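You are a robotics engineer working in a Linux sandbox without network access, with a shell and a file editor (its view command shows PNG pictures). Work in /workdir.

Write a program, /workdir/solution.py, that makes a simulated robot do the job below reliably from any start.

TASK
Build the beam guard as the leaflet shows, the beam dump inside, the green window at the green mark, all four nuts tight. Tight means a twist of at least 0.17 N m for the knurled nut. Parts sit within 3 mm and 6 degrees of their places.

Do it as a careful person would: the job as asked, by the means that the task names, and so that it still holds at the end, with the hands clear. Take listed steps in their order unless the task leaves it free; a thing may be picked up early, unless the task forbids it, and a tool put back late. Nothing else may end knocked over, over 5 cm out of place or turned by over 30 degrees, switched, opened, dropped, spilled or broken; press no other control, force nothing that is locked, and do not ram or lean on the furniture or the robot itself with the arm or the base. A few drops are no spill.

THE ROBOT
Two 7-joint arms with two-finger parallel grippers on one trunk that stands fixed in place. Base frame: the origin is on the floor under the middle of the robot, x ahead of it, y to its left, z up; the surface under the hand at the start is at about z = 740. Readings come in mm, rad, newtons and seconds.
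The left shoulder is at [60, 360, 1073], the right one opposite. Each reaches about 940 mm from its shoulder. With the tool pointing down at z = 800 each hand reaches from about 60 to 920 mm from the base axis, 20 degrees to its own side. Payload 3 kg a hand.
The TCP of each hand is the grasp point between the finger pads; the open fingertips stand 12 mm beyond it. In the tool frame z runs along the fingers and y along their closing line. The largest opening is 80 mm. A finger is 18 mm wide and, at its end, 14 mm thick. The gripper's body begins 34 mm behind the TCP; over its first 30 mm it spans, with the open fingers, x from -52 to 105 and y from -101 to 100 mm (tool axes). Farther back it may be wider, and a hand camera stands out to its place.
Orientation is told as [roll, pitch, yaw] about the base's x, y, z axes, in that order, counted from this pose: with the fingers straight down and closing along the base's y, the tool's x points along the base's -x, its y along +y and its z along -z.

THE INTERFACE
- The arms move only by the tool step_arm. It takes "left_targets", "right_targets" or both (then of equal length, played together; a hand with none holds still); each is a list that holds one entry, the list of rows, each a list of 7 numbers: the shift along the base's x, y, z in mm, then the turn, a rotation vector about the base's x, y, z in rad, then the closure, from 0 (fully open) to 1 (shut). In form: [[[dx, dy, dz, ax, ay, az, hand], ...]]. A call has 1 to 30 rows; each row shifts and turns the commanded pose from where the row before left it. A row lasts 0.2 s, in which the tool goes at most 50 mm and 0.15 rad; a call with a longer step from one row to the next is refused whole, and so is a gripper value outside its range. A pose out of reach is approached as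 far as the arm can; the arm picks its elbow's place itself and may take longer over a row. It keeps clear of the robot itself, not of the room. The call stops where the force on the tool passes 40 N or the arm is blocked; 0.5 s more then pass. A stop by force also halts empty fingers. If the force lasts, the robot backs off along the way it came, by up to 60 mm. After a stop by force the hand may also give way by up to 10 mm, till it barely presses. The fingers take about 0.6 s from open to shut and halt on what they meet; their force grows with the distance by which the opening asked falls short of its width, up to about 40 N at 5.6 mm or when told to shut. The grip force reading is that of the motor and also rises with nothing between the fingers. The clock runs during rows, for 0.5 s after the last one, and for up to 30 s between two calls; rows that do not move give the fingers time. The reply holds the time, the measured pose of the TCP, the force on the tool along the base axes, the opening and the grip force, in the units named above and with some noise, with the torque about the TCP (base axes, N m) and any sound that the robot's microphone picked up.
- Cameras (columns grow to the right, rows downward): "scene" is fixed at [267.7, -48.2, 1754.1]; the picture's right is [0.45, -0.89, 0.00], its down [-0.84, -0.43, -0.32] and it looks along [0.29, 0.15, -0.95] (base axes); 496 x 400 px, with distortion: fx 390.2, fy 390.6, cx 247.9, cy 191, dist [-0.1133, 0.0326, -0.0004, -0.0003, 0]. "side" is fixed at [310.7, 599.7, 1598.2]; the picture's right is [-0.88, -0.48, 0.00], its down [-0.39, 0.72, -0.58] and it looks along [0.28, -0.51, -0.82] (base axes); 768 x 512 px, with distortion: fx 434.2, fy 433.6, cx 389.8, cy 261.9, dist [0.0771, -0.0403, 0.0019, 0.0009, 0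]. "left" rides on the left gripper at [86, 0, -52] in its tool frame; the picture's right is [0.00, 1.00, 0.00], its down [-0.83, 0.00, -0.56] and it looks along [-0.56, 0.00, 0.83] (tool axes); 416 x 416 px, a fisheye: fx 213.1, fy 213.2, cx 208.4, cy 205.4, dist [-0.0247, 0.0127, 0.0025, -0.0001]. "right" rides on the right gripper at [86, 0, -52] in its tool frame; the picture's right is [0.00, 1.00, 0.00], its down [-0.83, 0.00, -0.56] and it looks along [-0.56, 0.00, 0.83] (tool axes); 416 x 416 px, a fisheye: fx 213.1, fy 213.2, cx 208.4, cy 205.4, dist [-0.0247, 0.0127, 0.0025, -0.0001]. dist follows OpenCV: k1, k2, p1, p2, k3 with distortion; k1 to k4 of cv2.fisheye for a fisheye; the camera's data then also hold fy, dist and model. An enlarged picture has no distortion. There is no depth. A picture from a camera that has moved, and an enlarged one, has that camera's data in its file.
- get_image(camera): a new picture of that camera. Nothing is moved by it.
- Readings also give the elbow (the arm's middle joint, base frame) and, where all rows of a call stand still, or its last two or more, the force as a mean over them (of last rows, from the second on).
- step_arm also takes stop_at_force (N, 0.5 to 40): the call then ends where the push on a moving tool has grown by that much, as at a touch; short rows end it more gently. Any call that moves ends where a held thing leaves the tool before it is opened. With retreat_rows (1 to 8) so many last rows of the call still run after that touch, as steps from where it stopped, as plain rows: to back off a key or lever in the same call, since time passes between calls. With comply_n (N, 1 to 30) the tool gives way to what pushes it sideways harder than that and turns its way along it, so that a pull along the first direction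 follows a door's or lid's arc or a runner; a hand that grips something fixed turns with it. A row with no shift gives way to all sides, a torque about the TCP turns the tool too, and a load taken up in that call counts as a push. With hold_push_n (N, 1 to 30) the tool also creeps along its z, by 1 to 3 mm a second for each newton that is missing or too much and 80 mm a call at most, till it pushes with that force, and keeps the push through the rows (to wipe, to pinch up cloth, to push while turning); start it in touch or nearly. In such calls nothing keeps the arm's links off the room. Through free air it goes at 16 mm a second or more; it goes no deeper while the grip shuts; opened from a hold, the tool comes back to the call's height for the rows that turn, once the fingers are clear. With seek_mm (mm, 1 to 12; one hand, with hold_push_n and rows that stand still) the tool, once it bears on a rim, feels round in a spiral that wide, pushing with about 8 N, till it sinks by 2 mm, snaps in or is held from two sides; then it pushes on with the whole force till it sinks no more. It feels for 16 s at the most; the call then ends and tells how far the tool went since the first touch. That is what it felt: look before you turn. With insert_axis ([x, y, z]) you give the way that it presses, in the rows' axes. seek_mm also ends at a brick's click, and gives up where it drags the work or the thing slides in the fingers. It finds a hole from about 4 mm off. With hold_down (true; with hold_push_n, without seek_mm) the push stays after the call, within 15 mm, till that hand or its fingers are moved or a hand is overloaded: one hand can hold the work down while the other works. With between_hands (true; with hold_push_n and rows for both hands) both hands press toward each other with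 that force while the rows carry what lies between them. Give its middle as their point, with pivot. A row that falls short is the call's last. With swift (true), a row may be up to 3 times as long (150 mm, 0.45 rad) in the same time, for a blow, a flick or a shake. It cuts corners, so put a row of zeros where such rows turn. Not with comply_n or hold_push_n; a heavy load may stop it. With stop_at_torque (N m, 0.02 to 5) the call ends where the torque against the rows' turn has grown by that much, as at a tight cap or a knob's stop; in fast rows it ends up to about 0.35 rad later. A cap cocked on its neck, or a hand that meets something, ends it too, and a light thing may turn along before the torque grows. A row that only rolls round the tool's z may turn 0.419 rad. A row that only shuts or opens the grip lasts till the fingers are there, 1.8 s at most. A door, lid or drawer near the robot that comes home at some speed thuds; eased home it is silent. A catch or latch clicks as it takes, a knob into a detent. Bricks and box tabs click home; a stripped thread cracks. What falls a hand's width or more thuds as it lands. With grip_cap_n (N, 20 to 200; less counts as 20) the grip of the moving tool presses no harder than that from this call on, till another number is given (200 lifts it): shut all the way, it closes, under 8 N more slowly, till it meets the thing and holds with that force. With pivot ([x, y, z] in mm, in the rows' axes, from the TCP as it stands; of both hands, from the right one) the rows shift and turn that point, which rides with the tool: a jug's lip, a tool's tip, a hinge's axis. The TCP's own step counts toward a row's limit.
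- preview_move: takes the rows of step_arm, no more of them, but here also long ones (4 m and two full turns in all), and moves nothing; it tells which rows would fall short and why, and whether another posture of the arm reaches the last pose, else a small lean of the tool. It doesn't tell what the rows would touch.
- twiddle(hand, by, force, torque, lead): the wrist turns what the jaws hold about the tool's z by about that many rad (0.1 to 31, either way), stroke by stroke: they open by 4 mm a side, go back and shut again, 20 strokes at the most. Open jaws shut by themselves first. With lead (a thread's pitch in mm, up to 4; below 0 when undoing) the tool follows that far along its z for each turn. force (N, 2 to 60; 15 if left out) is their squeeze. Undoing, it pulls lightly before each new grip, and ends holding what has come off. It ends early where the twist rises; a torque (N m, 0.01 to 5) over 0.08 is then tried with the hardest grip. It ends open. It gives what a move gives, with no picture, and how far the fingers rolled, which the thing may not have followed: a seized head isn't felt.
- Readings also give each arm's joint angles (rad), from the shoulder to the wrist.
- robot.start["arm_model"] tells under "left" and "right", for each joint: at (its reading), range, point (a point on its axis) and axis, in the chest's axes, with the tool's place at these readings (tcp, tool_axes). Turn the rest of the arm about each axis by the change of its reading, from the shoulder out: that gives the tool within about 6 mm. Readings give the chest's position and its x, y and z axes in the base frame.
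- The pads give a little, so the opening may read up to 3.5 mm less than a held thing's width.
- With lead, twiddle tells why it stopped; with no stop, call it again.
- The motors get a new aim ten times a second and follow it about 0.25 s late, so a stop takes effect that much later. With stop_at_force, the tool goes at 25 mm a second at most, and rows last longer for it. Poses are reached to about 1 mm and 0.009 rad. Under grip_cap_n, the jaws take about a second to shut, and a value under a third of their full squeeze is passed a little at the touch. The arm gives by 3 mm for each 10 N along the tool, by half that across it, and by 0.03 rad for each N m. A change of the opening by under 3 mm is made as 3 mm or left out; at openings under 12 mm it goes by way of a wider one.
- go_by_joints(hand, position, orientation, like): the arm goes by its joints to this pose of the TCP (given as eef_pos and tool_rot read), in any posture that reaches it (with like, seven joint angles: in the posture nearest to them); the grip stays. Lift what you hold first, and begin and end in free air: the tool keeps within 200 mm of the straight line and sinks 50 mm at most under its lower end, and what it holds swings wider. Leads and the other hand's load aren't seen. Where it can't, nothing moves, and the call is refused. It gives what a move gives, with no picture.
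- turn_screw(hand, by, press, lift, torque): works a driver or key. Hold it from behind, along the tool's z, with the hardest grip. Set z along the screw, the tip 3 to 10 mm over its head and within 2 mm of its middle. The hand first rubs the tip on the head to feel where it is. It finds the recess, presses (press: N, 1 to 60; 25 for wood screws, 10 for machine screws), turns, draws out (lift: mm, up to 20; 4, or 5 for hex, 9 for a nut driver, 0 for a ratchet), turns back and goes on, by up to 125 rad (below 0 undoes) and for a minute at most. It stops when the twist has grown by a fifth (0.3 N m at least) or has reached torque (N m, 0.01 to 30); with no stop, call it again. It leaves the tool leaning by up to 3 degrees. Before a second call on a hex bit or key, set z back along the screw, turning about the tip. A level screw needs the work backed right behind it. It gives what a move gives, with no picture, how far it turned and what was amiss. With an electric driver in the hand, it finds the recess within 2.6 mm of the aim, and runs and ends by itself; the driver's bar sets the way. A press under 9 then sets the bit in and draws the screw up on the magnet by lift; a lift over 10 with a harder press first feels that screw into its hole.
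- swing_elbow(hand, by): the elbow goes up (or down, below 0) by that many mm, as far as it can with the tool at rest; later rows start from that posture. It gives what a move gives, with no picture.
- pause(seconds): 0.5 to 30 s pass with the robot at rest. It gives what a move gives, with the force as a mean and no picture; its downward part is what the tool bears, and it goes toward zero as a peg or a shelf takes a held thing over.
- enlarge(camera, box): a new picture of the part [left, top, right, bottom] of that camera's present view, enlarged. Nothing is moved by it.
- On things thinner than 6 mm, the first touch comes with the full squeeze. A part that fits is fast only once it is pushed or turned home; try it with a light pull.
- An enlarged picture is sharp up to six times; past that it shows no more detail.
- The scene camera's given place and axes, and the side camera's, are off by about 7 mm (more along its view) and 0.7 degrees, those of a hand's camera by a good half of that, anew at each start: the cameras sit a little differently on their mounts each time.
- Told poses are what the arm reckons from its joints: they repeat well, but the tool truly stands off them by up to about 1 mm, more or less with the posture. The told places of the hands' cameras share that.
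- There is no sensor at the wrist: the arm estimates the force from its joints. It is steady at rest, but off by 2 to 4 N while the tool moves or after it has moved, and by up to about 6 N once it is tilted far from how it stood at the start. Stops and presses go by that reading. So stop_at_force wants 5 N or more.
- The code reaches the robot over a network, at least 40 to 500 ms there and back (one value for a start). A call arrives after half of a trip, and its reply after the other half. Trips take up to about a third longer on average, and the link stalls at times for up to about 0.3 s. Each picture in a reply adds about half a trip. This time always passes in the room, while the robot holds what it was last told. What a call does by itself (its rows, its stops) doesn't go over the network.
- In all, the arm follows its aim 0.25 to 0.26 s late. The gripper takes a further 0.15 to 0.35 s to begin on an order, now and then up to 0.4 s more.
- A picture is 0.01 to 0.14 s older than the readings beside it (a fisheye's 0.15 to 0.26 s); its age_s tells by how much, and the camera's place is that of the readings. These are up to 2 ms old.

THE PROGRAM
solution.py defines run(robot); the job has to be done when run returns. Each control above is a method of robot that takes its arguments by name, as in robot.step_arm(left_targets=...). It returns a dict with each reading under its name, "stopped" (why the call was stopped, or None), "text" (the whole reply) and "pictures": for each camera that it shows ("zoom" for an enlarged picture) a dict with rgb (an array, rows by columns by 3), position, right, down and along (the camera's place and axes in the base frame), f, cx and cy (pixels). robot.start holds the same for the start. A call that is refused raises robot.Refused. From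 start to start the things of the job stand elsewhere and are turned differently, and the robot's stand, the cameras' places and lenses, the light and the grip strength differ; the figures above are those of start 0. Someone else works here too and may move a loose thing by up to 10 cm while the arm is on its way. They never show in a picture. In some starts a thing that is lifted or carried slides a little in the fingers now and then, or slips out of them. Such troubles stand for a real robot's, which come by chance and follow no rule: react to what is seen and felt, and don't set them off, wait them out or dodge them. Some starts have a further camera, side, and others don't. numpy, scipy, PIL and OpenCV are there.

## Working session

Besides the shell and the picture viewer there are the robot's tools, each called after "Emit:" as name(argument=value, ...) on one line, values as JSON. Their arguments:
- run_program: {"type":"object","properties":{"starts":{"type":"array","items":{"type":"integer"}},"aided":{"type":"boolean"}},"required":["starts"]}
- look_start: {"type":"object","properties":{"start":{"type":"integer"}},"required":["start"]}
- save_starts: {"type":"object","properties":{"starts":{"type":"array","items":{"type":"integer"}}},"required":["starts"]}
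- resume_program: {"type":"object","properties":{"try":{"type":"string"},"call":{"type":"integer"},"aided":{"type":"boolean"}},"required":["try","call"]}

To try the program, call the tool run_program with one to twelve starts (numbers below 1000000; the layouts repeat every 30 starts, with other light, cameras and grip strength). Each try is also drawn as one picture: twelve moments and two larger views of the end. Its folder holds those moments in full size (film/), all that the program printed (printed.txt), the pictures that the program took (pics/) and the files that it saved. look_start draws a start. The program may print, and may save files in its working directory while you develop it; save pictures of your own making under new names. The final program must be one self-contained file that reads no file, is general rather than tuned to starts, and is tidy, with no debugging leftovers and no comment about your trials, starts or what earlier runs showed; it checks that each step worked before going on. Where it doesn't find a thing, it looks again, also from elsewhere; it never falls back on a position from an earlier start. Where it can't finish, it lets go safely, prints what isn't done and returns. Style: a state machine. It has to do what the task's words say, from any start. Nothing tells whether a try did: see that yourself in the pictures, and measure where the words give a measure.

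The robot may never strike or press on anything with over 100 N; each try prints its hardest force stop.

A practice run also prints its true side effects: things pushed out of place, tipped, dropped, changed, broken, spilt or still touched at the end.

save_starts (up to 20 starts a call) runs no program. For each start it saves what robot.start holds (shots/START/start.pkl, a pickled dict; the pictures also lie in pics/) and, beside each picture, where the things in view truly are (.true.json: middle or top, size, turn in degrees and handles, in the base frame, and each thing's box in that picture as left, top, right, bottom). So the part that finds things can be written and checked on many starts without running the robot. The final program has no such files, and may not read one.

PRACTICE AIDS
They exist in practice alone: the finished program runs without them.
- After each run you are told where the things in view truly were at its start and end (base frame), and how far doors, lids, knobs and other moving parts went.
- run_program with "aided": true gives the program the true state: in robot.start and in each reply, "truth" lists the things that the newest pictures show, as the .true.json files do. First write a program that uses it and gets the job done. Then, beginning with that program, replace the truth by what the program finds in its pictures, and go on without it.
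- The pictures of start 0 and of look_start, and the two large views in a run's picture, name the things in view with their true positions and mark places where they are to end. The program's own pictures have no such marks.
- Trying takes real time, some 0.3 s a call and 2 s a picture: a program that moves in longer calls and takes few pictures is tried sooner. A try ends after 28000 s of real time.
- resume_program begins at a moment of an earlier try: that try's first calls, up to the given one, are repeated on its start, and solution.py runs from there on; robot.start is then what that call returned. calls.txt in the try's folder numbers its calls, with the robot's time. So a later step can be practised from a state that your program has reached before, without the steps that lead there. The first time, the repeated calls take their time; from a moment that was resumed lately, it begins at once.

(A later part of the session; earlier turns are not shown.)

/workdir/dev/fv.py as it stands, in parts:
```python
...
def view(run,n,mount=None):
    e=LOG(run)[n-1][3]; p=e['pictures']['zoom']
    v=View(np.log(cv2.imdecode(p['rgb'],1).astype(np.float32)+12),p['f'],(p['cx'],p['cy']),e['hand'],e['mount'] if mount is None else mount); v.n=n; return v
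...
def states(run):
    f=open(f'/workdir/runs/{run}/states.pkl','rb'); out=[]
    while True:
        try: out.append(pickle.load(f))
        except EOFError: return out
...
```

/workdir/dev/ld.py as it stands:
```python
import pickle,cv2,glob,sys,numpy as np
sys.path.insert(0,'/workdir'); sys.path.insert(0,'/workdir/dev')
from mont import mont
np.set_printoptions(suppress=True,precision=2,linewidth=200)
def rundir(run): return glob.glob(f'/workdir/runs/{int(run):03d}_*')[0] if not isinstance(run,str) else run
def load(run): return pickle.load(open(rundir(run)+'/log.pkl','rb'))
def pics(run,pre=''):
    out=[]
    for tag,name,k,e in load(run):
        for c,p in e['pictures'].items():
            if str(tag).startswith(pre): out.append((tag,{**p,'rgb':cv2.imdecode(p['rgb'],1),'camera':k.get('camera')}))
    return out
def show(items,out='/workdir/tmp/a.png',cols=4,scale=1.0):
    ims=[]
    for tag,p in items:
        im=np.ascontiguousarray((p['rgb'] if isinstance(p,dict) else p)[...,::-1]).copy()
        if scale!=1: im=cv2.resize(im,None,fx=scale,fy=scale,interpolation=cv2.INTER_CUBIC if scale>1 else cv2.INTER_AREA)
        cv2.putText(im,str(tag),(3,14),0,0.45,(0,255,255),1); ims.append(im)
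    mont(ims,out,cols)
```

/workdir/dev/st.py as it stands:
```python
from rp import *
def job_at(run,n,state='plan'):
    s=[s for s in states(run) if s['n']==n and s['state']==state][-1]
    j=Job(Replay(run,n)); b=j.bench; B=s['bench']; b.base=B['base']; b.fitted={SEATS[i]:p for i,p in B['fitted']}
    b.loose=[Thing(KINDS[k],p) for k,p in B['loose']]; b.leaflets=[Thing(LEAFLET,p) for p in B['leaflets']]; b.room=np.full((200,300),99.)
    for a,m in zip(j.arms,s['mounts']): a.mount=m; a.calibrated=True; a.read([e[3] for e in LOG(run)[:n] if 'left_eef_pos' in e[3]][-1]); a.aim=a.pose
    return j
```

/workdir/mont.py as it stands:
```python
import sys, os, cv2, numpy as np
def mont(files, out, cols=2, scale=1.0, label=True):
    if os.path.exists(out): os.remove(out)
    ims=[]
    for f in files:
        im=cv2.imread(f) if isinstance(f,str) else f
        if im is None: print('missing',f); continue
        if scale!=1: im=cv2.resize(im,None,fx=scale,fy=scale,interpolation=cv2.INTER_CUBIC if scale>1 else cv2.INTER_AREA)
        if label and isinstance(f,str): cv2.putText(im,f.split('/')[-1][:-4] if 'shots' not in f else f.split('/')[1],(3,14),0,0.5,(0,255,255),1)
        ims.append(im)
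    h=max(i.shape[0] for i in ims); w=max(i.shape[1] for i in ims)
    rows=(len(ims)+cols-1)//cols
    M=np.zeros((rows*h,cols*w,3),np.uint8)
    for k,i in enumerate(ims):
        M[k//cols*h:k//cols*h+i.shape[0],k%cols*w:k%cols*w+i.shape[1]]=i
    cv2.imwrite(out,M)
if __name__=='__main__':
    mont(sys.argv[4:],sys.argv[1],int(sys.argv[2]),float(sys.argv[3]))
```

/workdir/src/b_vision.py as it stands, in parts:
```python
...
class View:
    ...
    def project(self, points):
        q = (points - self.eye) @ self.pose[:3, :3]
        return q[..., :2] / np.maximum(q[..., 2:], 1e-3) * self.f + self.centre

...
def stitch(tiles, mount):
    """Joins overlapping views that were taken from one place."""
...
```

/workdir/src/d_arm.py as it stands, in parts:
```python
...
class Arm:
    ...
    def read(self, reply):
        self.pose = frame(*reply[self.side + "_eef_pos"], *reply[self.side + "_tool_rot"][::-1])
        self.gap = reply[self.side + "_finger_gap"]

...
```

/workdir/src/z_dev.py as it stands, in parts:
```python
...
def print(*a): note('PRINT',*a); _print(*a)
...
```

Emit:
run_program(starts=[0,1,4,5,6,8,9,10,13,14,16,19])

```text
start 0: the program ran to its end; ended at 1430 s after 996 calls; force stops 0; side effects: none; picture: runs/017_start0/film.png
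truly, at the start (base frame, mm): guard base middle [590.0, 39.0, 809.0], turned -87.0 degrees; beam dump middle [663.0, 267.0, 758.0], turned -107.0 degrees; guard panel middle [660.0, -135.0, 798.0], turned -90.0 degrees; guard panel middle [534.0, -135.0, 798.0], turned -90.0 degrees; guard panel middle [618.0, -135.0, 798.0], turned -90.0 degrees; laser window middle [576.0, -135.0, 798.0], turned -90.0 degrees; slotted post middle [633.0, -252.0, 795.0], turned -58.0 degrees; slotted post middle [390.0, -141.0, 795.0], turned -40.0 degrees; slotted post middle [455.0, -65.0, 795.0], turned 148.0 degrees; slotted post middle [751.0, 254.0, 795.0], turned -40.0 degrees; guard roof middle [416.0, 331.0, 755.0], turned 18.0 degrees; knurled nut middle [337.0, 162.0, 747.0], turned -78.0 degrees; knurled nut middle [445.0, 121.0, 755.0], turned -97.0 degrees; knurled nut middle [363.0, 37.0, 747.0], turned 69.0 degrees; knurled nut middle [368.0, -51.0, 747.0], turned 153.0 degrees; end stop middle [567.0, -330.0, 767.0], turned 0.0 degrees
truly, at the end (base frame, mm): guard base middle [591.0, 39.0, 809.0], turned -88.0 degrees; beam dump middle [591.0, 39.0, 766.0], turned -44.0 degrees; guard panel middle [590.0, 102.0, 806.0], turned -178.0 degrees; guard panel middle [653.0, 40.0, 806.0], turned -88.0 degrees; guard panel middle [594.0, -23.0, 806.0], turned -177.0 degrees; laser window middle [529.0, 36.0, 806.0], turned -88.0 degrees; slotted post middle [655.0, -20.0, 804.0], turned -178.0 degrees; slotted post middle [532.0, -26.0, 804.0], turned -88.0 degrees; slotted post middle [651.0, 103.0, 804.0], turned -178.0 degrees; slotted post middle [527.0, 99.0, 804.0], turned -88.0 degrees; guard roof middle [591.0, 39.0, 874.0], turned -88.0 degrees; knurled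 nut middle [656.0, -20.0, 871.0], turned 137.0 degrees; knurled nut middle [651.0, 104.0, 871.0], turned 92.0 degrees; knurled nut middle [527.0, 99.0, 871.0], turned 162.0 degrees; knurled nut middle [532.0, -25.0, 871.0], turned 104.0 degrees; spacer sleeve middle [390.0, -520.0, 761.0], turned -90.0 degrees
INSERT: the left arm was held up (stopped in row 1 (left hand): the held thing left the tool; the commanded pose is now the measured one)
INSERT: the right arm was held up (stopped in row 4 (right hand): the held thing left the tool; the commanded pose is now the measured one)
The nut stops 15 mm over its place.
The nut stops 13 mm over its place.
The nut stops 13 mm over its place.
The nut stops 13 mm over its place.
The beam guard is built and its nuts are tight.

start 1: the program ran to its end; ended at 1291 s after 911 calls; force stops 0; side effects: none; picture: runs/017_start1/film.png
truly, at the start (base frame, mm): guard base middle [506.0, -127.0, 809.0], turned -91.0 degrees; beam dump middle [631.0, 82.0, 758.0], turned 163.0 degrees; guard panel middle [632.0, -300.0, 798.0], turned -89.0 degrees; guard panel middle [506.0, -303.0, 798.0], turned -89.0 degrees; guard panel middle [590.0, -301.0, 798.0], turned -89.0 degrees; laser window middle [548.0, -302.0, 798.0], turned -89.0 degrees; slotted post middle [414.0, -382.0, 795.0], turned -10.0 degrees; slotted post middle [477.0, -458.0, 795.0], turned 121.0 degrees; slotted post middle [440.0, -285.0, 795.0], turned 16.0 degrees; slotted post middle [659.0, 4.0, 795.0], turned -173.0 degrees; guard roof middle [427.0, 93.0, 755.0], turned -52.0 degrees; knurled nut middle [381.0, -61.0, 747.0], turned -158.0 degrees; knurled nut middle [316.0, -58.0, 747.0], turned 151.0 degrees; knurled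 nut middle [288.0, -169.0, 747.0], turned 169.0 degrees; knurled nut middle [361.0, -312.0, 755.0], turned -9.0 degrees; panel rack middle [569.0, -302.0, 753.0], turned -89.0 degrees
truly, at the end (base frame, mm): guard base middle [505.0, -125.0, 809.0], turned -91.0 degrees; beam dump middle [506.0, -125.0, 766.0], turned 101.0 degrees; guard panel middle [505.0, -63.0, 806.0], turned 179.0 degrees; guard panel middle [502.0, -187.0, 806.0], turned 178.0 degrees; guard panel middle [567.0, -127.0, 806.0], turned -91.0 degrees; laser window middle [442.0, -124.0, 806.0], turned -91.0 degrees; slotted post middle [568.0, -65.0, 804.0], turned -92.0 degrees; slotted post middle [566.0, -189.0, 804.0], turned -1.0 degrees; slotted post middle [442.0, -185.0, 804.0], turned -91.0 degrees; slotted post middle [445.0, -62.0, 804.0], turned 87.0 degrees; guard roof middle [506.0, -125.0, 874.0], turned -91.0 degrees; knurled nut middle [566.0, -189.0, 871.0], turned -23.0 degrees; knurled nut middle [445.0, -62.0, 871.0], turned -57.0 degrees; knurled nut middle [288.0, -169.0, 747.0], turned 169.0 degrees; knurled nut middle [361.0, -312.0, 755.0], turned -9.0 degrees; vee block middle [463.0, -577.0, 762.0], turned 0.0 degrees
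SET_DOWN: the right arm was held up (stopped in row 9 (right hand): the held thing left the tool; the commanded pose is now the measured one)
The nut stops 13 mm over its place.
The nut stops 13 mm over its place.
The nut stops 13 mm over its place.
TIGHTEN: a nut is not tight yet
TIGHTEN: a nut is not tight yet
PICK: the left arm was held up (out of reach)
PICK: the left arm was held up (out of reach)
PICK: the left arm was held up (out of reach)
PICK: the left arm was held up (out of reach)
PICK: the left arm was held up (out of reach)
PICK: the left arm was held up (out of reach)
PICK: the left arm was held up (out of reach)
Not done: nut not fitted, nut not fitted

start 4: the program ran to its end; ended at 1152 s after 752 calls; force stops 0; side effects: none; picture: runs/017_start4/film.png
truly, at the start (base frame, mm): guard base middle [693.0, -34.0, 809.0], turned -68.0 degrees; beam dump middle [785.0, 123.0, 758.0], turned -101.0 degrees; guard panel middle [744.0, -241.0, 798.0], turned -92.0 degrees; guard panel middle [618.0, -238.0, 798.0], turned -92.0 degrees; guard panel middle [702.0, -240.0, 798.0], turned -92.0 degrees; laser window middle [660.0, -239.0, 798.0], turned -92.0 degrees; slotted post middle [457.0, -203.0, 795.0], turned -59.0 degrees; slotted post middle [518.0, -369.0, 795.0], turned 105.0 degrees; slotted post middle [731.0, -355.0, 795.0], turned 51.0 degrees; slotted post middle [759.0, 196.0, 795.0], turned 172.0 degrees; guard roof middle [583.0, 204.0, 755.0], turned -118.0 degrees; knurled nut middle [426.0, 140.0, 747.0], turned 123.0 degrees; knurled nut middle [462.0, 22.0, 747.0], turned 174.0 degrees; knurled nut middle [450.0, -62.0, 747.0], turned 124.0 degrees; knurled nut middle [543.0, -197.0, 747.0],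 turned -41.0 degrees; end stop middle [667.0, -430.0, 767.0], turned 0.0 degrees
truly, at the end (base frame, mm): guard base middle [693.0, -34.0, 809.0], turned -68.0 degrees; beam dump middle [692.0, -34.0, 766.0], turned 26.0 degrees; guard panel middle [750.0, -11.0, 806.0], turned 112.0 degrees; guard panel middle [716.0, -91.0, 806.0], turned -157.0 degrees; guard panel middle [669.0, 24.0, 806.0], turned -158.0 degrees; laser window middle [616.0, -236.0, 768.0], turned -94.0 degrees; slotted post middle [612.0, 0.0, 804.0], turned 22.0 degrees; slotted post middle [660.0, -115.0, 804.0], turned 113.0 degrees; slotted post middle [773.0, -67.0, 804.0], turned -68.0 degrees; slotted post middle [727.0, 47.0, 804.0], turned -158.0 degrees; guard roof middle [583.0, 204.0, 755.0], turned -118.0 degrees; knurled nut middle [425.0, 141.0, 747.0], turned 124.0 degrees; knurled nut middle [462.0, 22.0, 747.0], turned 174.0 degrees; knurled nut middle [452.0, -63.0, 747.0], turned 124.0 degrees; knurled nut middle [543.0, -197.0, 747.0], turned -41.0 degrees; spacer sleeve middle [490.0, -580.0, 761.0], turned -90.0 degrees
The green window stops 100 mm over its place.
The green window stops 108 mm over its place.
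The green window stops 103 mm over its place.
The green window stops 103 mm over its place.
The green window stops 93 mm over its place.
The green window stops 95 mm over its place.
The green window stops 91 mm over its place.
The green window stops 92 mm over its place.
The green window stops 91 mm over its place.
The green window stops 91 mm over its place.
INSERT: the green window does not go in
The green window stops 100 mm over its place.
The green window stops 100 mm over its place.
The green window stops 109 mm over its place.
The green window stops 107 mm over its place.
The green window stops 109 mm over its place.
The green window stops 111 mm over its place.
The green window stops 110 mm over its place.
The green window stops 110 mm over its place.
The green window stops 111 mm over its place.
The green window stops 104 mm over its place.
INSERT: the green window does not go in
The green window stops 9 mm over its place.
EXERCISE no green window is to be had
Not done: green window not fitted, roof not fitted, nut not fitted, nut not fitted, nut not fitted, nut not fitted

start 5: the program ran to its end; ended at 795 s after 504 calls; force stops 0; side effects: none; picture: runs/017_start5/film.png
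truly, at the start (base frame, mm): guard base middle [616.0, -64.0, 809.0], turned -93.0 degrees; beam dump middle [701.0, 108.0, 758.0], turned 129.0 degrees; guard panel middle [702.0, -280.0, 798.0], turned -102.0 degrees; guard panel middle [578.0, -254.0, 798.0], turned -102.0 degrees; guard panel middle [661.0, -272.0, 798.0], turned -102.0 degrees; laser window middle [619.0, -263.0, 798.0], turned -102.0 degrees; slotted post middle [502.0, -412.0, 795.0], turned -85.0 degrees; slotted post middle [796.0, -371.0, 795.0], turned -75.0 degrees; slotted post middle [443.0, -293.0, 795.0], turned 157.0 degrees; slotted post middle [704.0, 189.0, 795.0], turned -120.0 degrees; guard roof middle [548.0, 159.0, 755.0], turned 86.0 degrees; knurled nut middle [461.0, 20.0, 755.0], turned 107.0 degrees; knurled nut middle [381.0, -181.0, 747.0], turned 52.0 degrees; knurled nut middle [440.0, -50.0, 755.0], turned 38.0 degrees; knurled nut middle [473.0, -165.0, 747.0], turned -69.0 degrees; end stop middle [617.0, -480.0, 767.0], turned 0.0 degrees
truly, at the end (base frame, mm): guard base middle [616.0, -64.0, 809.0], turned -93.0 degrees; beam dump middle [666.0, -32.0, 772.0], turned -125.0 degrees; guard panel middle [700.0, -280.0, 798.0], turned -102.0 degrees; guard panel middle [578.0, -255.0, 798.0], turned -102.0 degrees; guard panel middle [661.0, -271.0, 798.0], turned -102.0 degrees; laser window middle [621.0, -265.0, 798.0], turned -102.0 degrees; slotted post middle [502.0, -413.0, 795.0], turned -85.0 degrees; slotted post middle [796.0, -371.0, 795.0], turned -75.0 degrees; slotted post middle [442.0, -292.0, 795.0], turned 157.0 degrees; slotted post middle [704.0, 189.0, 795.0], turned -120.0 degrees; guard roof middle [548.0, 159.0, 755.0], turned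 86.0 degrees; knurled nut middle [463.0, 19.0, 755.0], turned 106.0 degrees; knurled nut middle [381.0, -182.0, 747.0], turned 53.0 degrees; knurled nut middle [437.0, -53.0, 751.0], turned 72.0 degrees; knurled nut middle [472.0, -165.0, 747.0], turned -70.0 degrees; spacer sleeve middle [440.0, -630.0, 761.0], turned -90.0 degrees
INSERT: the left arm was held up (stopped in row 16 (left hand): the held thing left the tool; the commanded pose is now the measured one)
EXERCISE no beam dump is to be had
PICK: the fingers met something beside the nut
Not done: beam dump not fitted, post not fitted, post not fitted, post not fitted, post not fitted, blue panel not fitted, blue panel not fitted, blue panel not fitted, green window not fitted, roof not fitted, nut not fitted, nut not fitted, nut not fitted, nut not fitted

start 6: the program ran to its end; ended at 1397 s after 803 calls; force stops 0; side effects: none; picture: runs/017_start6/film.png
truly, at the start (base frame, mm): guard base middle [615.0, 62.0, 809.0], turned 9.0 degrees; beam dump middle [616.0, 215.0, 758.0], turned -137.0 degrees; guard panel middle [696.0, -145.0, 798.0], turned -99.0 degrees; guard panel middle [571.0, -127.0, 798.0], turned -99.0 degrees; guard panel middle [654.0, -139.0, 798.0], turned -99.0 degrees; laser window middle [613.0, -133.0, 798.0], turned -99.0 degrees; slotted post middle [595.0, -258.0, 795.0], turned -123.0 degrees; slotted post middle [433.0, -142.0, 795.0], turned 0.0 degrees; slotted post middle [397.0, -57.0, 795.0], turned 75.0 degrees; slotted post middle [716.0, 230.0, 795.0], turned 54.0 degrees; guard roof middle [463.0, 367.0, 755.0], turned 104.0 degrees; knurled nut middle [434.0, 187.0, 747.0], turned -91.0 degrees; knurled nut middle [470.0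, 8.0, 755.0], turned -98.0 degrees; knurled nut middle [433.0, 104.0, 747.0], turned 25.0 degrees; knurled nut middle [458.0, -75.0, 755.0], turned -98.0 degrees; end stop middle [617.0, -330.0, 767.0], turned 0.0 degrees
truly, at the end (base frame, mm): guard base middle [615.0, 63.0, 809.0], turned 9.0 degrees; beam dump middle [614.0, 64.0, 766.0], turned -113.0 degrees; guard panel middle [553.0, 52.0, 806.0], turned -81.0 degrees; guard panel middle [604.0, 125.0, 806.0], turned 9.0 degrees; guard panel middle [676.0, 73.0, 806.0], turned -81.0 degrees; laser window middle [625.0, 2.0, 806.0], turned 10.0 degrees; slotted post middle [686.0, 12.0, 804.0], turned -82.0 degrees; slotted post middle [666.0, 134.0, 804.0], turned 9.0 degrees; slotted post middle [564.0, -8.0, 804.0], turned -171.0 degrees; slotted post middle [544.0, 115.0, 804.0], turned -171.0 degrees; guard roof middle [615.0, 64.0, 874.0], turned 9.0 degrees; knurled nut middle [544.0, 115.0, 871.0], turned -159.0 degrees; knurled nut middle [666.0, 134.0, 871.0], turned 106.0 degrees; knurled nut middle [486.0, 105.0, 747.0], turned 28.0 degrees; knurled nut middle [563.0, -8.0, 871.0], turned 150.0 degrees; spacer sleeve middle [440.0, -520.0, 761.0], turned -90.0 degrees
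PICK: the right arm was held up (stopped in row 4 (right hand): the held thing left the tool; the commanded pose is now the measured one)
The nut stops 12 mm over its place.
The nut stops 13 mm over its place.
The nut stops 13 mm over its place.
The nut stops 14 mm over its place.
PICK: the fingers did not close on the nut
EXERCISE no nut is to be had
Not done: nut not fitted

start 8: the program ran to its end; ended at 1773 s after 1006 calls; force stops 0; side effects: none; picture: runs/017_start8/film.png
truly, at the start (base frame, mm): guard base middle [653.0, 9.0, 809.0], turned 15.0 degrees; beam dump middle [670.0, 167.0, 758.0], turned -116.0 degrees; guard panel middle [720.0, -211.0, 798.0], turned -88.0 degrees; guard panel middle [595.0, -216.0, 798.0], turned -88.0 degrees; guard panel middle [679.0, -213.0, 798.0], turned -88.0 degrees; laser window middle [637.0, -214.0, 798.0], turned -88.0 degrees; slotted post middle [402.0, 174.0, 795.0], turned -147.0 degrees; slotted post middle [530.0, -185.0, 795.0], turned -19.0 degrees; slotted post middle [450.0, -192.0, 795.0], turned 5.0 degrees; slotted post middle [742.0, 287.0, 795.0], turned -56.0 degrees; guard roof middle [483.0, 335.0, 755.0], turned -76.0 degrees; knurled nut middle [483.0, 183.0, 747.0], turned -2.0 degrees; knurled nut middle [382.0, 44.0, 747.0], turned -77.0 degrees; knurled nut middle [512.0, -50.0, 747.0], turned 76.0 degrees; knurled nut middle [401.0, -79.0, 747.0], turned -23.0 degrees; panel rack middle [658.0, -214.0, 753.0], turned -88.0 degrees
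truly, at the end (base frame, mm): guard base middle [652.0, 9.0, 809.0], turned 15.0 degrees; beam dump middle [652.0, 10.0, 766.0], turned -131.0 degrees; guard panel middle [636.0, 70.0, 806.0], turned -166.0 degrees; guard panel middle [592.0, -7.0, 806.0], turned -75.0 degrees; guard panel middle [711.0, 25.0, 806.0], turned -75.0 degrees; laser window middle [668.0, -51.0, 806.0], turned -165.0 degrees; slotted post middle [608.0, -67.0, 804.0], turned -166.0 degrees; slotted post middle [727.0, -35.0, 804.0], turned -164.0 degrees; slotted post middle [696.0, 85.0, 804.0], turned 15.0 degrees; slotted post middle [576.0, 54.0, 804.0], turned 16.0 degrees; guard roof middle [652.0, 9.0, 874.0], turned -165.0 degrees; knurled nut middle [576.0, 53.0, 871.0], turned -160.0 degrees; knurled nut middle [696.0, 85.0, 871.0], turned -50.0 degrees; knurled nut middle [728.0, -35.0, 871.0], turned -40.0 degrees; knurled nut middle [608.0, -67.0, 871.0], turned 114.0 degrees; spacer sleeve middle [440.0, -530.0, 761.0], turned -90.0 degrees
The nut stops 13 mm over its place.
The nut stops 13 mm over its place.
The nut stops 13 mm over its place.
TIGHTEN: a nut is not tight yet
TIGHTEN: a nut is not tight yet
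The beam guard is built and its nuts are tight.

start 9: the program ran to its end; ended at 1805 s after 1000 calls; force stops 0; side effects: none; picture: runs/017_start9/film.png
truly, at the start (base frame, mm): guard base middle [523.0, 103.0, 809.0], turned -88.0 degrees; beam dump middle [622.0, 293.0, 758.0], turned 160.0 degrees; guard panel middle [554.0, -107.0, 798.0], turned -70.0 degrees; guard panel middle [436.0, -151.0, 798.0], turned -70.0 degrees; guard panel middle [514.0, -122.0, 798.0], turned -70.0 degrees; laser window middle [475.0, -136.0, 798.0], turned -70.0 degrees; slotted post middle [340.0, -116.0, 795.0], turned -103.0 degrees; slotted post middle [654.0, -22.0, 795.0], turned -169.0 degrees; slotted post middle [704.0, -218.0, 795.0], turned 67.0 degrees; slotted post middle [729.0, 337.0, 795.0], turned 9.0 degrees; guard roof middle [455.0, 332.0, 755.0], turned 9.0 degrees; knurled nut middle [304.0, 32.0, 747.0], turned -92.0 degrees; knurled nut middle [363.0, 133.0, 750.0], turned 3.0 degrees; knurled nut middle [390.0, 13.0, 755.0], turned 33.0 degrees; knurled nut middle [337.0, -55.0, 747.0], turned 110.0 degrees; guard leaflet middle [825.0, 45.0, 873.0], turned -93.0 degrees
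truly, at the end (base frame, mm): guard base middle [523.0, 103.0, 809.0], turned -88.0 degrees; beam dump middle [524.0, 104.0, 766.0], turned 42.0 degrees; guard panel middle [526.0, 41.0, 806.0], turned -179.0 degrees; guard panel middle [586.0, 106.0, 806.0], turned -88.0 degrees; guard panel middle [522.0, 166.0, 806.0], turned 2.0 degrees; laser window middle [462.0, 101.0, 806.0], turned -88.0 degrees; slotted post middle [588.0, 43.0, 804.0], turned -178.0 degrees; slotted post middle [583.0, 168.0, 804.0], turned -177.0 degrees; slotted post middle [459.0, 163.0, 804.0], turned 2.0 degrees; slotted post middle [464.0, 39.0, 804.0], turned 3.0 degrees; guard roof middle [524.0, 104.0, 874.0], turned 92.0 degrees; knurled nut middle [459.0, 163.0, 871.0], turned -63.0 degrees; knurled nut middle [464.0, 39.0, 871.0], turned 61.0 degrees; knurled nut middle [583.0, 167.0, 871.0], turned 156.0 degrees; knurled nut middle [588.0, 44.0, 871.0], turned 45.0 degrees; spacer sleeve middle [340.0, -520.0, 761.0], turned -90.0 degrees
The roof stops 19 mm over its place.
The nut stops 13 mm over its place.
TIGHTEN: a nut is not tight yet
The beam guard is built and its nuts are tight.

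start 10: the program ran to its end; ended at 1449 s after 917 calls; force stops 0; side effects: none; picture: runs/017_start10/film.png
truly, at the start (base frame, mm): guard base middle [652.0, 0.0, 809.0], turned -171.0 degrees; beam dump middle [743.0, 232.0, 758.0], turned 20.0 degrees; guard panel middle [722.0, -208.0, 798.0], turned -78.0 degrees; guard panel middle [599.0, -234.0, 798.0], turned -78.0 degrees; guard panel middle [681.0, -217.0, 798.0], turned -78.0 degrees; laser window middle [640.0, -225.0, 798.0], turned -78.0 degrees; slotted post middle [387.0, -155.0, 795.0], turned -67.0 degrees; slotted post middle [505.0, -240.0, 795.0], turned 46.0 degrees; slotted post middle [441.0, -238.0, 795.0], turned 130.0 degrees; slotted post middle [663.0, 246.0, 795.0], turned -162.0 degrees; guard roof middle [501.0, 269.0, 755.0], turned 27.0 degrees; knurled nut middle [500.0, 48.0, 747.0], turned -56.0 degrees; knurled nut middle [515.0, 105.0, 747.0], turned -179.0 degrees; knurled nut middle [460.0, -114.0, 747.0], turned -11.0 degrees; knurled nut middle [489.0, -171.0, 747.0], turned 162.0 degrees; end stop middle [617.0, -380.0, 767.0], turned 0.0 degrees
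truly, at the end (base frame, mm): guard base middle [650.0, 0.0, 809.0], turned -171.0 degrees; beam dump middle [650.0, 1.0, 766.0], turned -150.0 degrees; guard panel middle [660.0, -61.0, 806.0], turned -170.0 degrees; guard panel middle [712.0, 11.0, 806.0], turned -81.0 degrees; guard panel middle [589.0, -10.0, 806.0], turned -81.0 degrees; laser window middle [639.0, 62.0, 806.0], turned -171.0 degrees; slotted post middle [599.0, -71.0, 804.0], turned -171.0 degrees; slotted post middle [721.0, -51.0, 804.0], turned 9.0 degrees; slotted post middle [702.0, 71.0, 804.0], turned -80.0 degrees; slotted post middle [580.0, 51.0, 804.0], turned 10.0 degrees; guard roof middle [650.0, 0.0, 874.0], turned 9.0 degrees; knurled nut middle [722.0, -51.0, 871.0], turned 2.0 degrees; knurled nut middle [702.0, 71.0, 871.0], turned -180.0 degrees; knurled nut middle [579.0, 51.0, 871.0], turned 4.0 degrees; knurled nut middle [599.0, -71.0, 871.0], turned -154.0 degrees; spacer sleeve middle [440.0, -530.0, 761.0], turned -90.0 degrees
TIGHTEN: a nut is not tight yet
The beam guard is built and its nuts are tight.

start 13: the program ran to its end; ended at 834 s after 487 calls; force stops 0; side effects: none; picture: runs/017_start13/film.png
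truly, at the start (base frame, mm): guard base middle [494.0, 46.0, 809.0], turned -93.0 degrees; beam dump middle [568.0, 238.0, 758.0], turned -145.0 degrees; guard panel middle [633.0, -132.0, 798.0], turned -88.0 degrees; guard panel middle [507.0, -137.0, 798.0], turned -88.0 degrees; guard panel middle [591.0, -133.0, 798.0], turned -88.0 degrees; laser window middle [549.0, -135.0, 798.0], turned -88.0 degrees; slotted post middle [299.0, -178.0, 795.0], turned 162.0 degrees; slotted post middle [386.0, -145.0, 795.0], turned -174.0 degrees; slotted post middle [447.0, -268.0, 795.0], turned 69.0 degrees; slotted post middle [664.0, 89.0, 795.0], turned -76.0 degrees; guard roof middle [419.0, 302.0, 755.0], turned 156.0 degrees; knurled nut middle [292.0, 142.0, 747.0], turned -133.0 degrees; knurled nut middle [283.0, 34.0, 747.0], turned 158.0 degrees; knurled nut middle [357.0, 61.0, 755.0], turned -95.0 degrees; knurled nut middle [380.0, -87.0, 747.0], turned 119.0 degrees; panel rack middle [570.0, -134.0, 753.0], turned -88.0 degrees
truly, at the end (base frame, mm): guard base middle [494.0, 46.0, 809.0], turned -93.0 degrees; beam dump middle [494.0, 47.0, 766.0], turned -86.0 degrees; guard panel middle [632.0, -131.0, 798.0], turned -88.0 degrees; guard panel middle [511.0, -137.0, 798.0], turned -88.0 degrees; guard panel middle [591.0, -133.0, 798.0], turned -88.0 degrees; laser window middle [549.0, -135.0, 798.0], turned -88.0 degrees; slotted post middle [553.0, -19.0, 804.0], turned 87.0 degrees; slotted post middle [473.0, -74.0, 796.0], turned 157.0 degrees; slotted post middle [435.0, 111.0, 804.0], turned -3.0 degrees; slotted post middle [559.0, 105.0, 804.0], turned 177.0 degrees; guard roof middle [419.0, 301.0, 755.0], turned 156.0 degrees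; knurled nut middle [292.0, 142.0, 747.0], turned -133.0 degrees; knurled nut middle [284.0, 34.0, 747.0], turned 158.0 degrees; knurled nut middle [356.0, 61.0, 755.0], turned -92.0 degrees; knurled nut middle [380.0, -88.0, 747.0], turned 119.0 degrees; spacer sleeve middle [340.0, -520.0, 761.0], turned -90.0 degrees
PICK: a post is not where it was seen
INSERT: the left arm was held up (stopped in row 6 (left hand): the held thing left the tool; the commanded pose is now the measured one)
PICK: the post is not where it was seen
EXERCISE no post is to be had
Not done: post not fitted, blue panel not fitted, blue panel not fitted, blue panel not fitted, green window not fitted, roof not fitted, nut not fitted, nut not fitted, nut not fitted, nut not fitted

start 14: the program ran to its end; ended at 1458 s after 935 calls; force stops 0; side effects: none; picture: runs/017_start14/film.png
truly, at the start (base frame, mm): guard base middle [646.0, -52.0, 809.0], turned -83.0 degrees; beam dump middle [722.0, 103.0, 758.0], turned 58.0 degrees; guard panel middle [736.0, -232.0, 798.0], turned -88.0 degrees; guard panel middle [610.0, -235.0, 798.0], turned -88.0 degrees; guard panel middle [694.0, -233.0, 798.0], turned -88.0 degrees; laser window middle [652.0, -234.0, 798.0], turned -88.0 degrees; slotted post middle [526.0, -203.0, 795.0], turned -164.0 degrees; slotted post middle [438.0, -256.0, 795.0], turned 176.0 degrees; slotted post middle [640.0, -340.0, 795.0], turned -124.0 degrees; slotted post middle [741.0, 239.0, 795.0], turned -146.0 degrees; guard roof middle [496.0, 214.0, 755.0], turned 153.0 degrees; knurled nut middle [480.0, 47.0, 755.0], turned -77.0 degrees; knurled nut middle [403.0, -7.0, 747.0], turned 126.0 degrees; knurled nut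 middle [427.0, -158.0, 747.0], turned -118.0 degrees; knurled nut middle [485.0, -150.0, 747.0], turned -173.0 degrees; panel rack middle [673.0, -234.0, 753.0], turned -88.0 degrees
truly, at the end (base frame, mm): guard base middle [646.0, -51.0, 809.0], turned -83.0 degrees; beam dump middle [646.0, -52.0, 766.0], turned -145.0 degrees; guard panel middle [639.0, 11.0, 806.0], turned -174.0 degrees; guard panel middle [707.0, -45.0, 806.0], turned -83.0 degrees; guard panel middle [653.0, -112.0, 806.0], turned -174.0 degrees; laser window middle [584.0, -60.0, 806.0], turned -83.0 degrees; slotted post middle [592.0, -120.0, 804.0], turned 97.0 degrees; slotted post middle [715.0, -106.0, 804.0], turned 97.0 degrees; slotted post middle [700.0, 17.0, 804.0], turned -174.0 degrees; slotted post middle [577.0, 3.0, 804.0], turned 97.0 degrees; guard roof middle [646.0, -52.0, 874.0], turned -173.0 degrees; knurled nut middle [715.0, -106.0, 871.0], turned -127.0 degrees; knurled nut middle [592.0, -120.0, 871.0], turned -2.0 degrees; knurled nut middle [577.0, 3.0, 871.0], turned -134.0 degrees; knurled nut middle [701.0, 17.0, 871.0], turned -78.0 degrees; spacer sleeve middle [440.0, -580.0, 761.0], turned -90.0 degrees
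TIGHTEN: a nut is not tight yet
The beam guard is built and its nuts are tight.

start 16: the program ran to its end; ended at 770 s after 494 calls; force stops 0; side effects: guard post on the floor; picture: runs/017_start16/film.png
truly, at the start (base frame, mm): guard base middle [550.0, -156.0, 809.0], turned 86.0 degrees; beam dump middle [638.0, -6.0, 758.0], turned -134.0 degrees; guard panel middle [704.0, -345.0, 798.0], turned -92.0 degrees; guard panel middle [578.0, -340.0, 798.0], turned -92.0 degrees; guard panel middle [662.0, -343.0, 798.0], turned -92.0 degrees; laser window middle [620.0, -341.0, 798.0], turned -92.0 degrees; slotted post middle [441.0, -321.0, 795.0], turned -22.0 degrees; slotted post middle [372.0, -375.0, 795.0], turned -150.0 degrees; slotted post middle [498.0, -309.0, 795.0], turned -85.0 degrees; slotted post middle [538.0, -18.0, 795.0], turned -59.0 degrees; guard roof middle [433.0, 139.0, 755.0], turned -46.0 degrees; knurled nut middle [409.0, -33.0, 755.0], turned -91.0 degrees; knurled nut middle [356.0, -177.0, 747.0], turned 105.0 degrees; knurled nut middle [418.0, -239.0, 747.0], turned -71.0 degrees; knurled nut middle [361.0, -325.0, 747.0], turned 99.0 degrees; end stop middle [567.0, -530.0, 767.0], turned 0.0 degrees
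truly, at the end (base frame, mm): guard base middle [550.0, -156.0, 809.0], turned 86.0 degrees; beam dump middle [549.0, -156.0, 766.0], turned 177.0 degrees; guard panel middle [704.0, -345.0, 798.0], turned -92.0 degrees; guard panel middle [581.0, -339.0, 798.0], turned -92.0 degrees; guard panel middle [663.0, -343.0, 798.0], turned -92.0 degrees; laser window middle [621.0, -341.0, 798.0], turned -92.0 degrees; slotted post middle [616.0, -99.0, 804.0], turned -94.0 degrees; slotted post middle [206.0, -360.0, 15.0], turned 94.0 degrees; slotted post middle [492.0, -91.0, 804.0], turned -94.0 degrees; slotted post middle [608.0, -223.0, 804.0], turned -3.0 degrees; guard roof middle [434.0, 139.0, 755.0], turned -46.0 degrees; knurled nut middle [409.0, -34.0, 755.0], turned -91.0 degrees; knurled nut middle [355.0, -177.0, 747.0], turned 105.0 degrees; knurled nut middle [337.0, -241.0, 747.0], turned -65.0 degrees; knurled nut middle [360.0, -325.0, 747.0], turned 100.0 degrees; vee block middle [513.0, -577.0, 762.0], turned 0.0 degrees
solution.py:1123: UserWarning: Gimbal lock detected. Setting third angle to zero since it is not possible to uniquely determine all angles.
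  self.sight_loose(arm, thing, views, (8, 5, 3, 2, 1.2))
PICK: the nut is not where it was seen
SET_DOWN: the left arm was held up (stopped in row 4 (left hand): the held thing left the tool; the commanded pose is now the measured one)
EXERCISE no post is to be had
Not done: post not fitted, blue panel not fitted, blue panel not fitted, blue panel not fitted, green window not fitted, roof not fitted, nut not fitted, nut not fitted, nut not fitted, nut not fitted

start 19: the program ran to its end; ended at 1233 s after 632 calls; force stops 0; side effects: none; picture: runs/017_start19/film.png
truly, at the start (base frame, mm): guard base middle [565.0, -48.0, 809.0], turned -92.0 degrees; beam dump middle [723.0, 74.0, 758.0], turned -125.0 degrees; guard panel middle [688.0, -235.0, 798.0], turned -90.0 degrees; guard panel middle [562.0, -235.0, 798.0], turned -90.0 degrees; guard panel middle [646.0, -235.0, 798.0], turned -90.0 degrees; laser window middle [604.0, -235.0, 798.0], turned -90.0 degrees; slotted post middle [363.0, -383.0, 795.0], turned 115.0 degrees; slotted post middle [531.0, -338.0, 795.0], turned -106.0 degrees; slotted post middle [501.0, -421.0, 795.0], turned -85.0 degrees; slotted post middle [711.0, 244.0, 795.0], turned -89.0 degrees; guard roof middle [485.0, 179.0, 755.0], turned 94.0 degrees; knurled nut middle [334.0, 22.0, 747.0], turned -179.0 degrees; knurled nut middle [416.0, 54.0, 747.0], turned 21.0 degrees; knurled nut middle [346.0, -175.0, 747.0], turned 16.0 degrees; knurled nut middle [502.0, -201.0, 747.0], turned -3.0 degrees; panel rack middle [625.0, -235.0, 753.0], turned -90.0 degrees
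truly, at the end (base frame, mm): guard base middle [565.0, -48.0, 809.0], turned -92.0 degrees; beam dump middle [565.0, -47.0, 766.0], turned 129.0 degrees; guard panel middle [688.0, -233.0, 798.0], turned -90.0 degrees; guard panel middle [561.0, -235.0, 798.0], turned -90.0 degrees; guard panel middle [644.0, -235.0, 798.0], turned -90.0 degrees; laser window middle [604.0, -235.0, 798.0], turned -90.0 degrees; slotted post middle [428.0, -340.0, 755.0], turned 122.0 degrees; slotted post middle [501.0, -108.0, 804.0], turned 178.0 degrees; slotted post middle [625.0, -112.0, 804.0], turned 178.0 degrees; slotted post middle [505.0, 16.0, 804.0], turned 178.0 degrees; guard roof middle [485.0, 180.0, 755.0], turned 94.0 degrees; knurled nut middle [334.0, 21.0, 747.0], turned -178.0 degrees; knurled nut middle [415.0, 55.0, 747.0], turned 13.0 degrees; knurled nut middle [346.0, -175.0, 747.0], turned 16.0 degrees; knurled nut middle [502.0, -201.0, 747.0], turned -3.0 degrees; spacer sleeve middle [390.0, -630.0, 761.0], turned -90.0 degrees
SET_DOWN: the left arm was held up (stopped in row 4 (left hand): the held thing left the tool; the commanded pose is now the measured one)
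PICK: the post is not where it was seen
PICK: the post is not where it was seen
EXERCISE no post is to be had
PICK: the left arm was held up (out of reach)
PICK: the left arm was held up (out of reach)
PICK: the left arm was held up (out of reach)
PICK: the left arm was held up (out of reach)
PICK: the left arm was held up (out of reach)
PICK: the left arm was held up (out of reach)
PICK: the left arm was held up (out of reach)
Not done: post not fitted, blue panel not fitted, blue panel not fitted, blue panel not fitted, green window not fitted, roof not fitted, nut not fitted, nut not fitted, nut not fitted, nut not fitted
```

```bash
cd /workdir/dev; cat > dr.py <<'E'
# carries: kind, duration, slides, drops
from ld import *
import re
for run in sys.argv[1:]:
    L=load('/workdir/runs/'+run); N=open(f'/workdir/runs/{run}/notes.txt').read().split('\n')
    picks=[(int(l.split()[0]),l.split('PICK ')[1].split(' [')[0]) for l in N if '== PICK' in l]
    loads=[(int(l.split()[0]),float(re.findall(r'[-\d.]+',l.split('[')[1])[2])) for l in N if '   load ' in l]
    out=[]; hold=None
    for i,(tag,name,k,e) in enumerate(L,1):
        if name!='step_arm': continue
        s='left' if 'left_targets' in k else 'right'; c=k[s+'_targets'][0][-1][6]
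        if hold is None and c==1 and tag=='pick' and e[s+'_finger_gap']>2: hold=(i,e['time_s'],[p for p in picks if p[0]<i][-1][1],e[s+'_eef_pos'],e[s+'_grasp_force'])
        elif hold and (c<1 or 'left the tool' in (e['stopped'] or '')) and s in hold[2]:
            z=[l[1] for l in loads if hold[0]<l[0]<=i]; d='left the tool' in (e['stopped'] or '')
            out.append(f"{hold[2].split()[-2][:4]}:{e['time_s']-hold[1]:.0f}s"+(f"({z[0]:.0f}"+(f">{z[-1]:.0f})" if len(z)>1 else ')') if z else '')+(f" DROP@{i} dz={e[s+'_eef_pos'][2]-hold[3][2]:.0f} dxy={np.hypot(*(np.array(e[s+'_eef_pos'])-hold[3])[:2]):.0f} t={e['time_s']:.0f};" if d else '')); g=hold[4]; hold=None
    print(run,f'grip {g:.0f}',*out)
E
python3 dr.py 014_start{0,1,3} 016_start{1,2,5,6} 017_start{0,1,4,5,6,8,9,10,13,14,16,19}
```

```text
014_start0 grip 40 dump:16s(9) post:21s(4) post:25s(4) post:24s(4) post:21s(4) pane:18s(-2) pane:2s DROP@242 dz=125 dxy=0 t=359; pane:93s(2>-4) pane:2s DROP@410 dz=31 dxy=0 t=582;
014_start1 grip 31 nut:6s DROP@55 dz=163 dxy=234 t=94; dump:5s DROP@95 dz=165 dxy=243 t=163;
014_start3 grip 40 dump:15s(9) post:22s(4) post:21s(3) post:25s(5) post:24s(4) pane:21s(-1) pane:18s(0) pane:19s(-0) wind:17s(2) roof:16s(8) nut:15s(-2) nut:12s(-2) nut:50s(-3>-3)
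016_start1 grip 31 nut:6s DROP@59 dz=162 dxy=199 t=96; dump:16s(12) post:24s(7) post:25s(7) post:23s(8) post:23s(9) roof:18s(10>10) nut:18s(-2>-2) nut:19s(-5>-5) nut:19s(-2>-3) nut:16s(-3>-3)
016_start2 grip 22 nut:18s(-2) dump:19s(11) post:22s(8) post:24s(8) post:24s(8) post:24s(9) roof:20s(10>10) nut:18s(-3>-3) nut:22s(-2>-1)
016_start5 grip 39 dump:21s(11) post:24s(8) post:32s(8) post:23s(8) post:24s(8) pane:25s(7) roof:17s(10>9) nut:20s(-3>-3) nut:20s(-2>-2) nut:18s(-2>-2) nut:22s(-3>-2)
016_start6 grip 31 dump:20s(11) post:29s(9) post:18s(9) DROP@132 dz=62 dxy=226 t=238; post:25s(8) post:26s(8) roof:25s(10>11) nut:24s(-1>-1) nut:20s(-2>-2) nut:21s(-2>-1) nut:24s(-2>-6)
017_start0 grip 40 dump:15s(12) post:2s DROP@91 dz=39 dxy=0 t=139; post:22s(8) post:23s(8) post:3s DROP@209 dz=148 dxy=0 t=308; post:22s(8) post:20s(9) pane:21s(6) pane:19s(6) pane:22s(8) wind:20s(5) roof:18s(10) nut:39s(-1>-2) nut:16s(-1) nut:15s(-2) nut:26s(-3>-3)
017_start1 grip 31 nut:10s(-1) DROP@59 dz=61 dxy=301 t=101; dump:14s(12) post:25s(8) post:23s(8) post:23s(8) post:23s(8) pane:21s(5) pane:20s(5) pane:19s(5) wind:22s(5) roof:12s(10) nut:16s(-3) nut:46s(-2>-2)
017_start4 grip 30 dump:17s(12) post:28s(8) post:28s(8) post:24s(8) post:24s(8) pane:26s(7) pane:22s(6) pane:23s(6) wind:149s(4>-19) wind:156s(4>-8) roof:21s(10>10) nut:23s(-3>-1) nut:24s(-3>-2) nut:19s(-1>-1)
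017_start5 grip 39 dump:7s DROP@62 dz=162 dxy=177 t=120; post:21s(8>8) post:21s(8>8) post:22s(8>8) post:20s(8>8) pane:20s(3>3) pane:20s(6>6) pane:20s(6>6) wind:18s(3>3) roof:19s(11>10) nut:21s(-2>-2) nut:22s(-6>-6) nut:21s(-2>-2) nut:19s(-1>-1)
017_start6 grip 31 dump:18s(12) post:30s(8) post:25s(8) post:26s(8) post:23s(7) pane:26s(6) pane:22s(4) pane:22s(7) wind:2s DROP@319 dz=30 dxy=1 t=548; wind:24s(0) roof:17s(10) nut:70s(-3>-3) nut:19s(-2) nut:18s(-3)
017_start8 grip 27 dump:15s(11) post:29s(9) post:27s(8) post:30s(8) post:29s(8) pane:24s(6) pane:28s(6) pane:24s(5) wind:26s(7) roof:16s(10) nut:19s(-3) nut:20s(-2) nut:22s(-3) nut:64s(-3>-3)
017_start9 grip 37 nut:18s(-3) dump:25s(12) post:30s(8) post:24s(8) post:31s(7) post:26s(8) pane:25s(6) pane:24s(6) pane:27s(7) wind:25s(-7) roof:39s(10>10) nut:39s(-3>-3) nut:22s(-1) nut:22s(-1) nut:24s(-1)
017_start10 grip 42 dump:25s(12) post:27s(7) post:26s(8) post:26s(9) post:24s(8) pane:23s(6) pane:22s(5) pane:20s(6) wind:21s(2) roof:15s(10) nut:15s(-2) nut:16s(-3) nut:15s(-3) nut:19s(-3)
017_start13 grip 33 dump:17s(12) post:26s(8) post:5s DROP@151 dz=162 dxy=135 t=275; post:28s(8) post:26s(8) pane:23s(6>6) pane:20s(6>7) roof:23s(10>10) nut:23s(-2>-2) nut:22s(-2>-2) nut:20s(-2>-2) nut:20s(-2>-2)
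017_start14 grip 24 dump:21s(12) post:25s(9) post:27s(7) post:27s(8) post:22s(8) pane:25s(6) pane:23s(6) pane:23s(6) wind:19s(3) roof:16s(9) nut:16s(-2) nut:16s(-2) nut:17s(-2) nut:21s(-2)
017_start16 grip 33 dump:18s(11) post:26s(9) post:23s(8) post:20s(7) post:3s DROP@235 dz=161 dxy=1 t=380; pane:21s(7>7) pane:19s(7>7) wind:18s(8>7) roof:23s(10>10) nut:20s(-1>-1) nut:21s(-2>-2) nut:20s(-2>-1) nut:21s(-2>-2)
017_start19 grip 21 dump:24s(11) post:29s(8) post:25s(8) post:27s(7) post:3s DROP@195 dz=150 dxy=0 t=370; pane:23s(3>3) pane:22s(6>-0) pane:25s(6>2) wind:25s(7>6) roof:23s(10>10) nut:22s(-2>-2) nut:23s(-3>-3)
```

```bash
cd /workdir/dev; cat >> st.py <<'E'
def surveys(run):
    """stitched views of each survey: list of (call, views)"""
    L=LOG(run); out=[]
    for s in states(run):
        if s['state']=='survey':
            ns=[i for i in range(s['n']+1,min(s['n']+45,len(L)+1)) if L[i-1][1]=='enlarge' and L[i-1][0]=='survey'][:16]
            if len(ns)<16: continue
            M=dict(zip(('left','right'),states(run)[-1]['mounts']))
            out.append((s['n'],[stitch([view(run,n) for n in ns[i:i+4]],M[L[ns[i]-1][2]['camera']]) for i in range(0,16,4)]))
    return out
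def crop(v,c,r,size=300,im=None):
    u=v.project(np.array([c],float))[0]; k=r*v.f/norm(v.eye-c); im=rgb(v) if im is None else im
    M=np.array([[size/2/k,0,size/2-u[0]*size/2/k],[0,size/2/k,size/2-u[1]*size/2/k]]); return cv2.warpAffine(im,M,(size,size),flags=cv2.INTER_CUBIC)
E
cat > t20.py <<'E'
from st import *
out=[]
for run,c,k in(('017_start13',(473,-74,790),-1),('017_start19',(428,-340,755),1),('017_start5',(666,-32,772),1)):
    n,V=surveys(run)[k]
    out+=[(f'{run[9:]}:{n}',crop(v,c,130)) for v in V]
show(out)
E
python3 t20.py; grep -v "   base \|lower\|   load" ../runs/017_start13/notes.txt | sed -n 9,30p | cut -c1-190
```

```text
69 137 == CHECK
75 142    seat dump 0.93 [-0.37 -0.45 30.09  0.    0.   -0.  ]
75 142 == PICK post left [ 298.48 -178.23  850.99    0.      0.    -18.29] -> [552.76 -18.23 859.29  -0.    -0.   -92.69] strain 4.4
81 151    loose post 0.83 [ 298.82 -177.61  850.12   -0.     71.67] d [ 0.7  -0.13 -0.87 -0.03]
84 154    loose post 0.83 [ 299.16 -177.61  849.87   -0.     71.66] d [ 0.11 -0.32 -0.25 -0.02]
88 162 == INSERT
101 188 == CHECK
107 193    seat post 0.90 [ 61.84  61.77 104.89   0.    -0.     0.16]
107 193 == PICK post left [ 385.97 -144.97  850.78   -0.      0.    -84.4 ] -> [428.84 -12.44 859.27  -0.    -0.   -92.72] strain 4.4
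110 197 PRINT PICK: a post is not where it was seen
110 197 == RECOVER
113 205 == SURVEY
133 222    parts post[664  88 850   0] post[ 386 -145  852    0] post[ 447 -269  849    0] anel[ 591 -134  850    0] anel[ 633 -132  850    0] anel[ 509 -138  854    0] ndow[ 551 -135  849  
133 222 == PICK post left [ 386.37 -144.9   851.94    0.      0.      5.68] -> [558.71 105.06 858.91   0.    -0.   -92.63] strain 4.4
142 260    loose post 0.87 [ 386.12 -144.11  850.68   -0.      5.48] d [-0.18  0.81 -1.25 -0.2 ]
145 264    loose post 0.87 [ 386.32 -144.12  850.06   -0.      5.33] d [ 0.2  -0.03 -0.63 -0.15]
149 271 == INSERT
151 275 STOP stopped in row 6 (left hand): the held thing left the tool; the commanded pose is now the measured one
151 275 SOUND heard: thud
151 275 PRINT INSERT: the left arm was held up (stopped in row 6 (left hand): the held thing left the tool; the commanded pose is now the measured one)
151 275 == RECOVER
155 284 == CHECK
```

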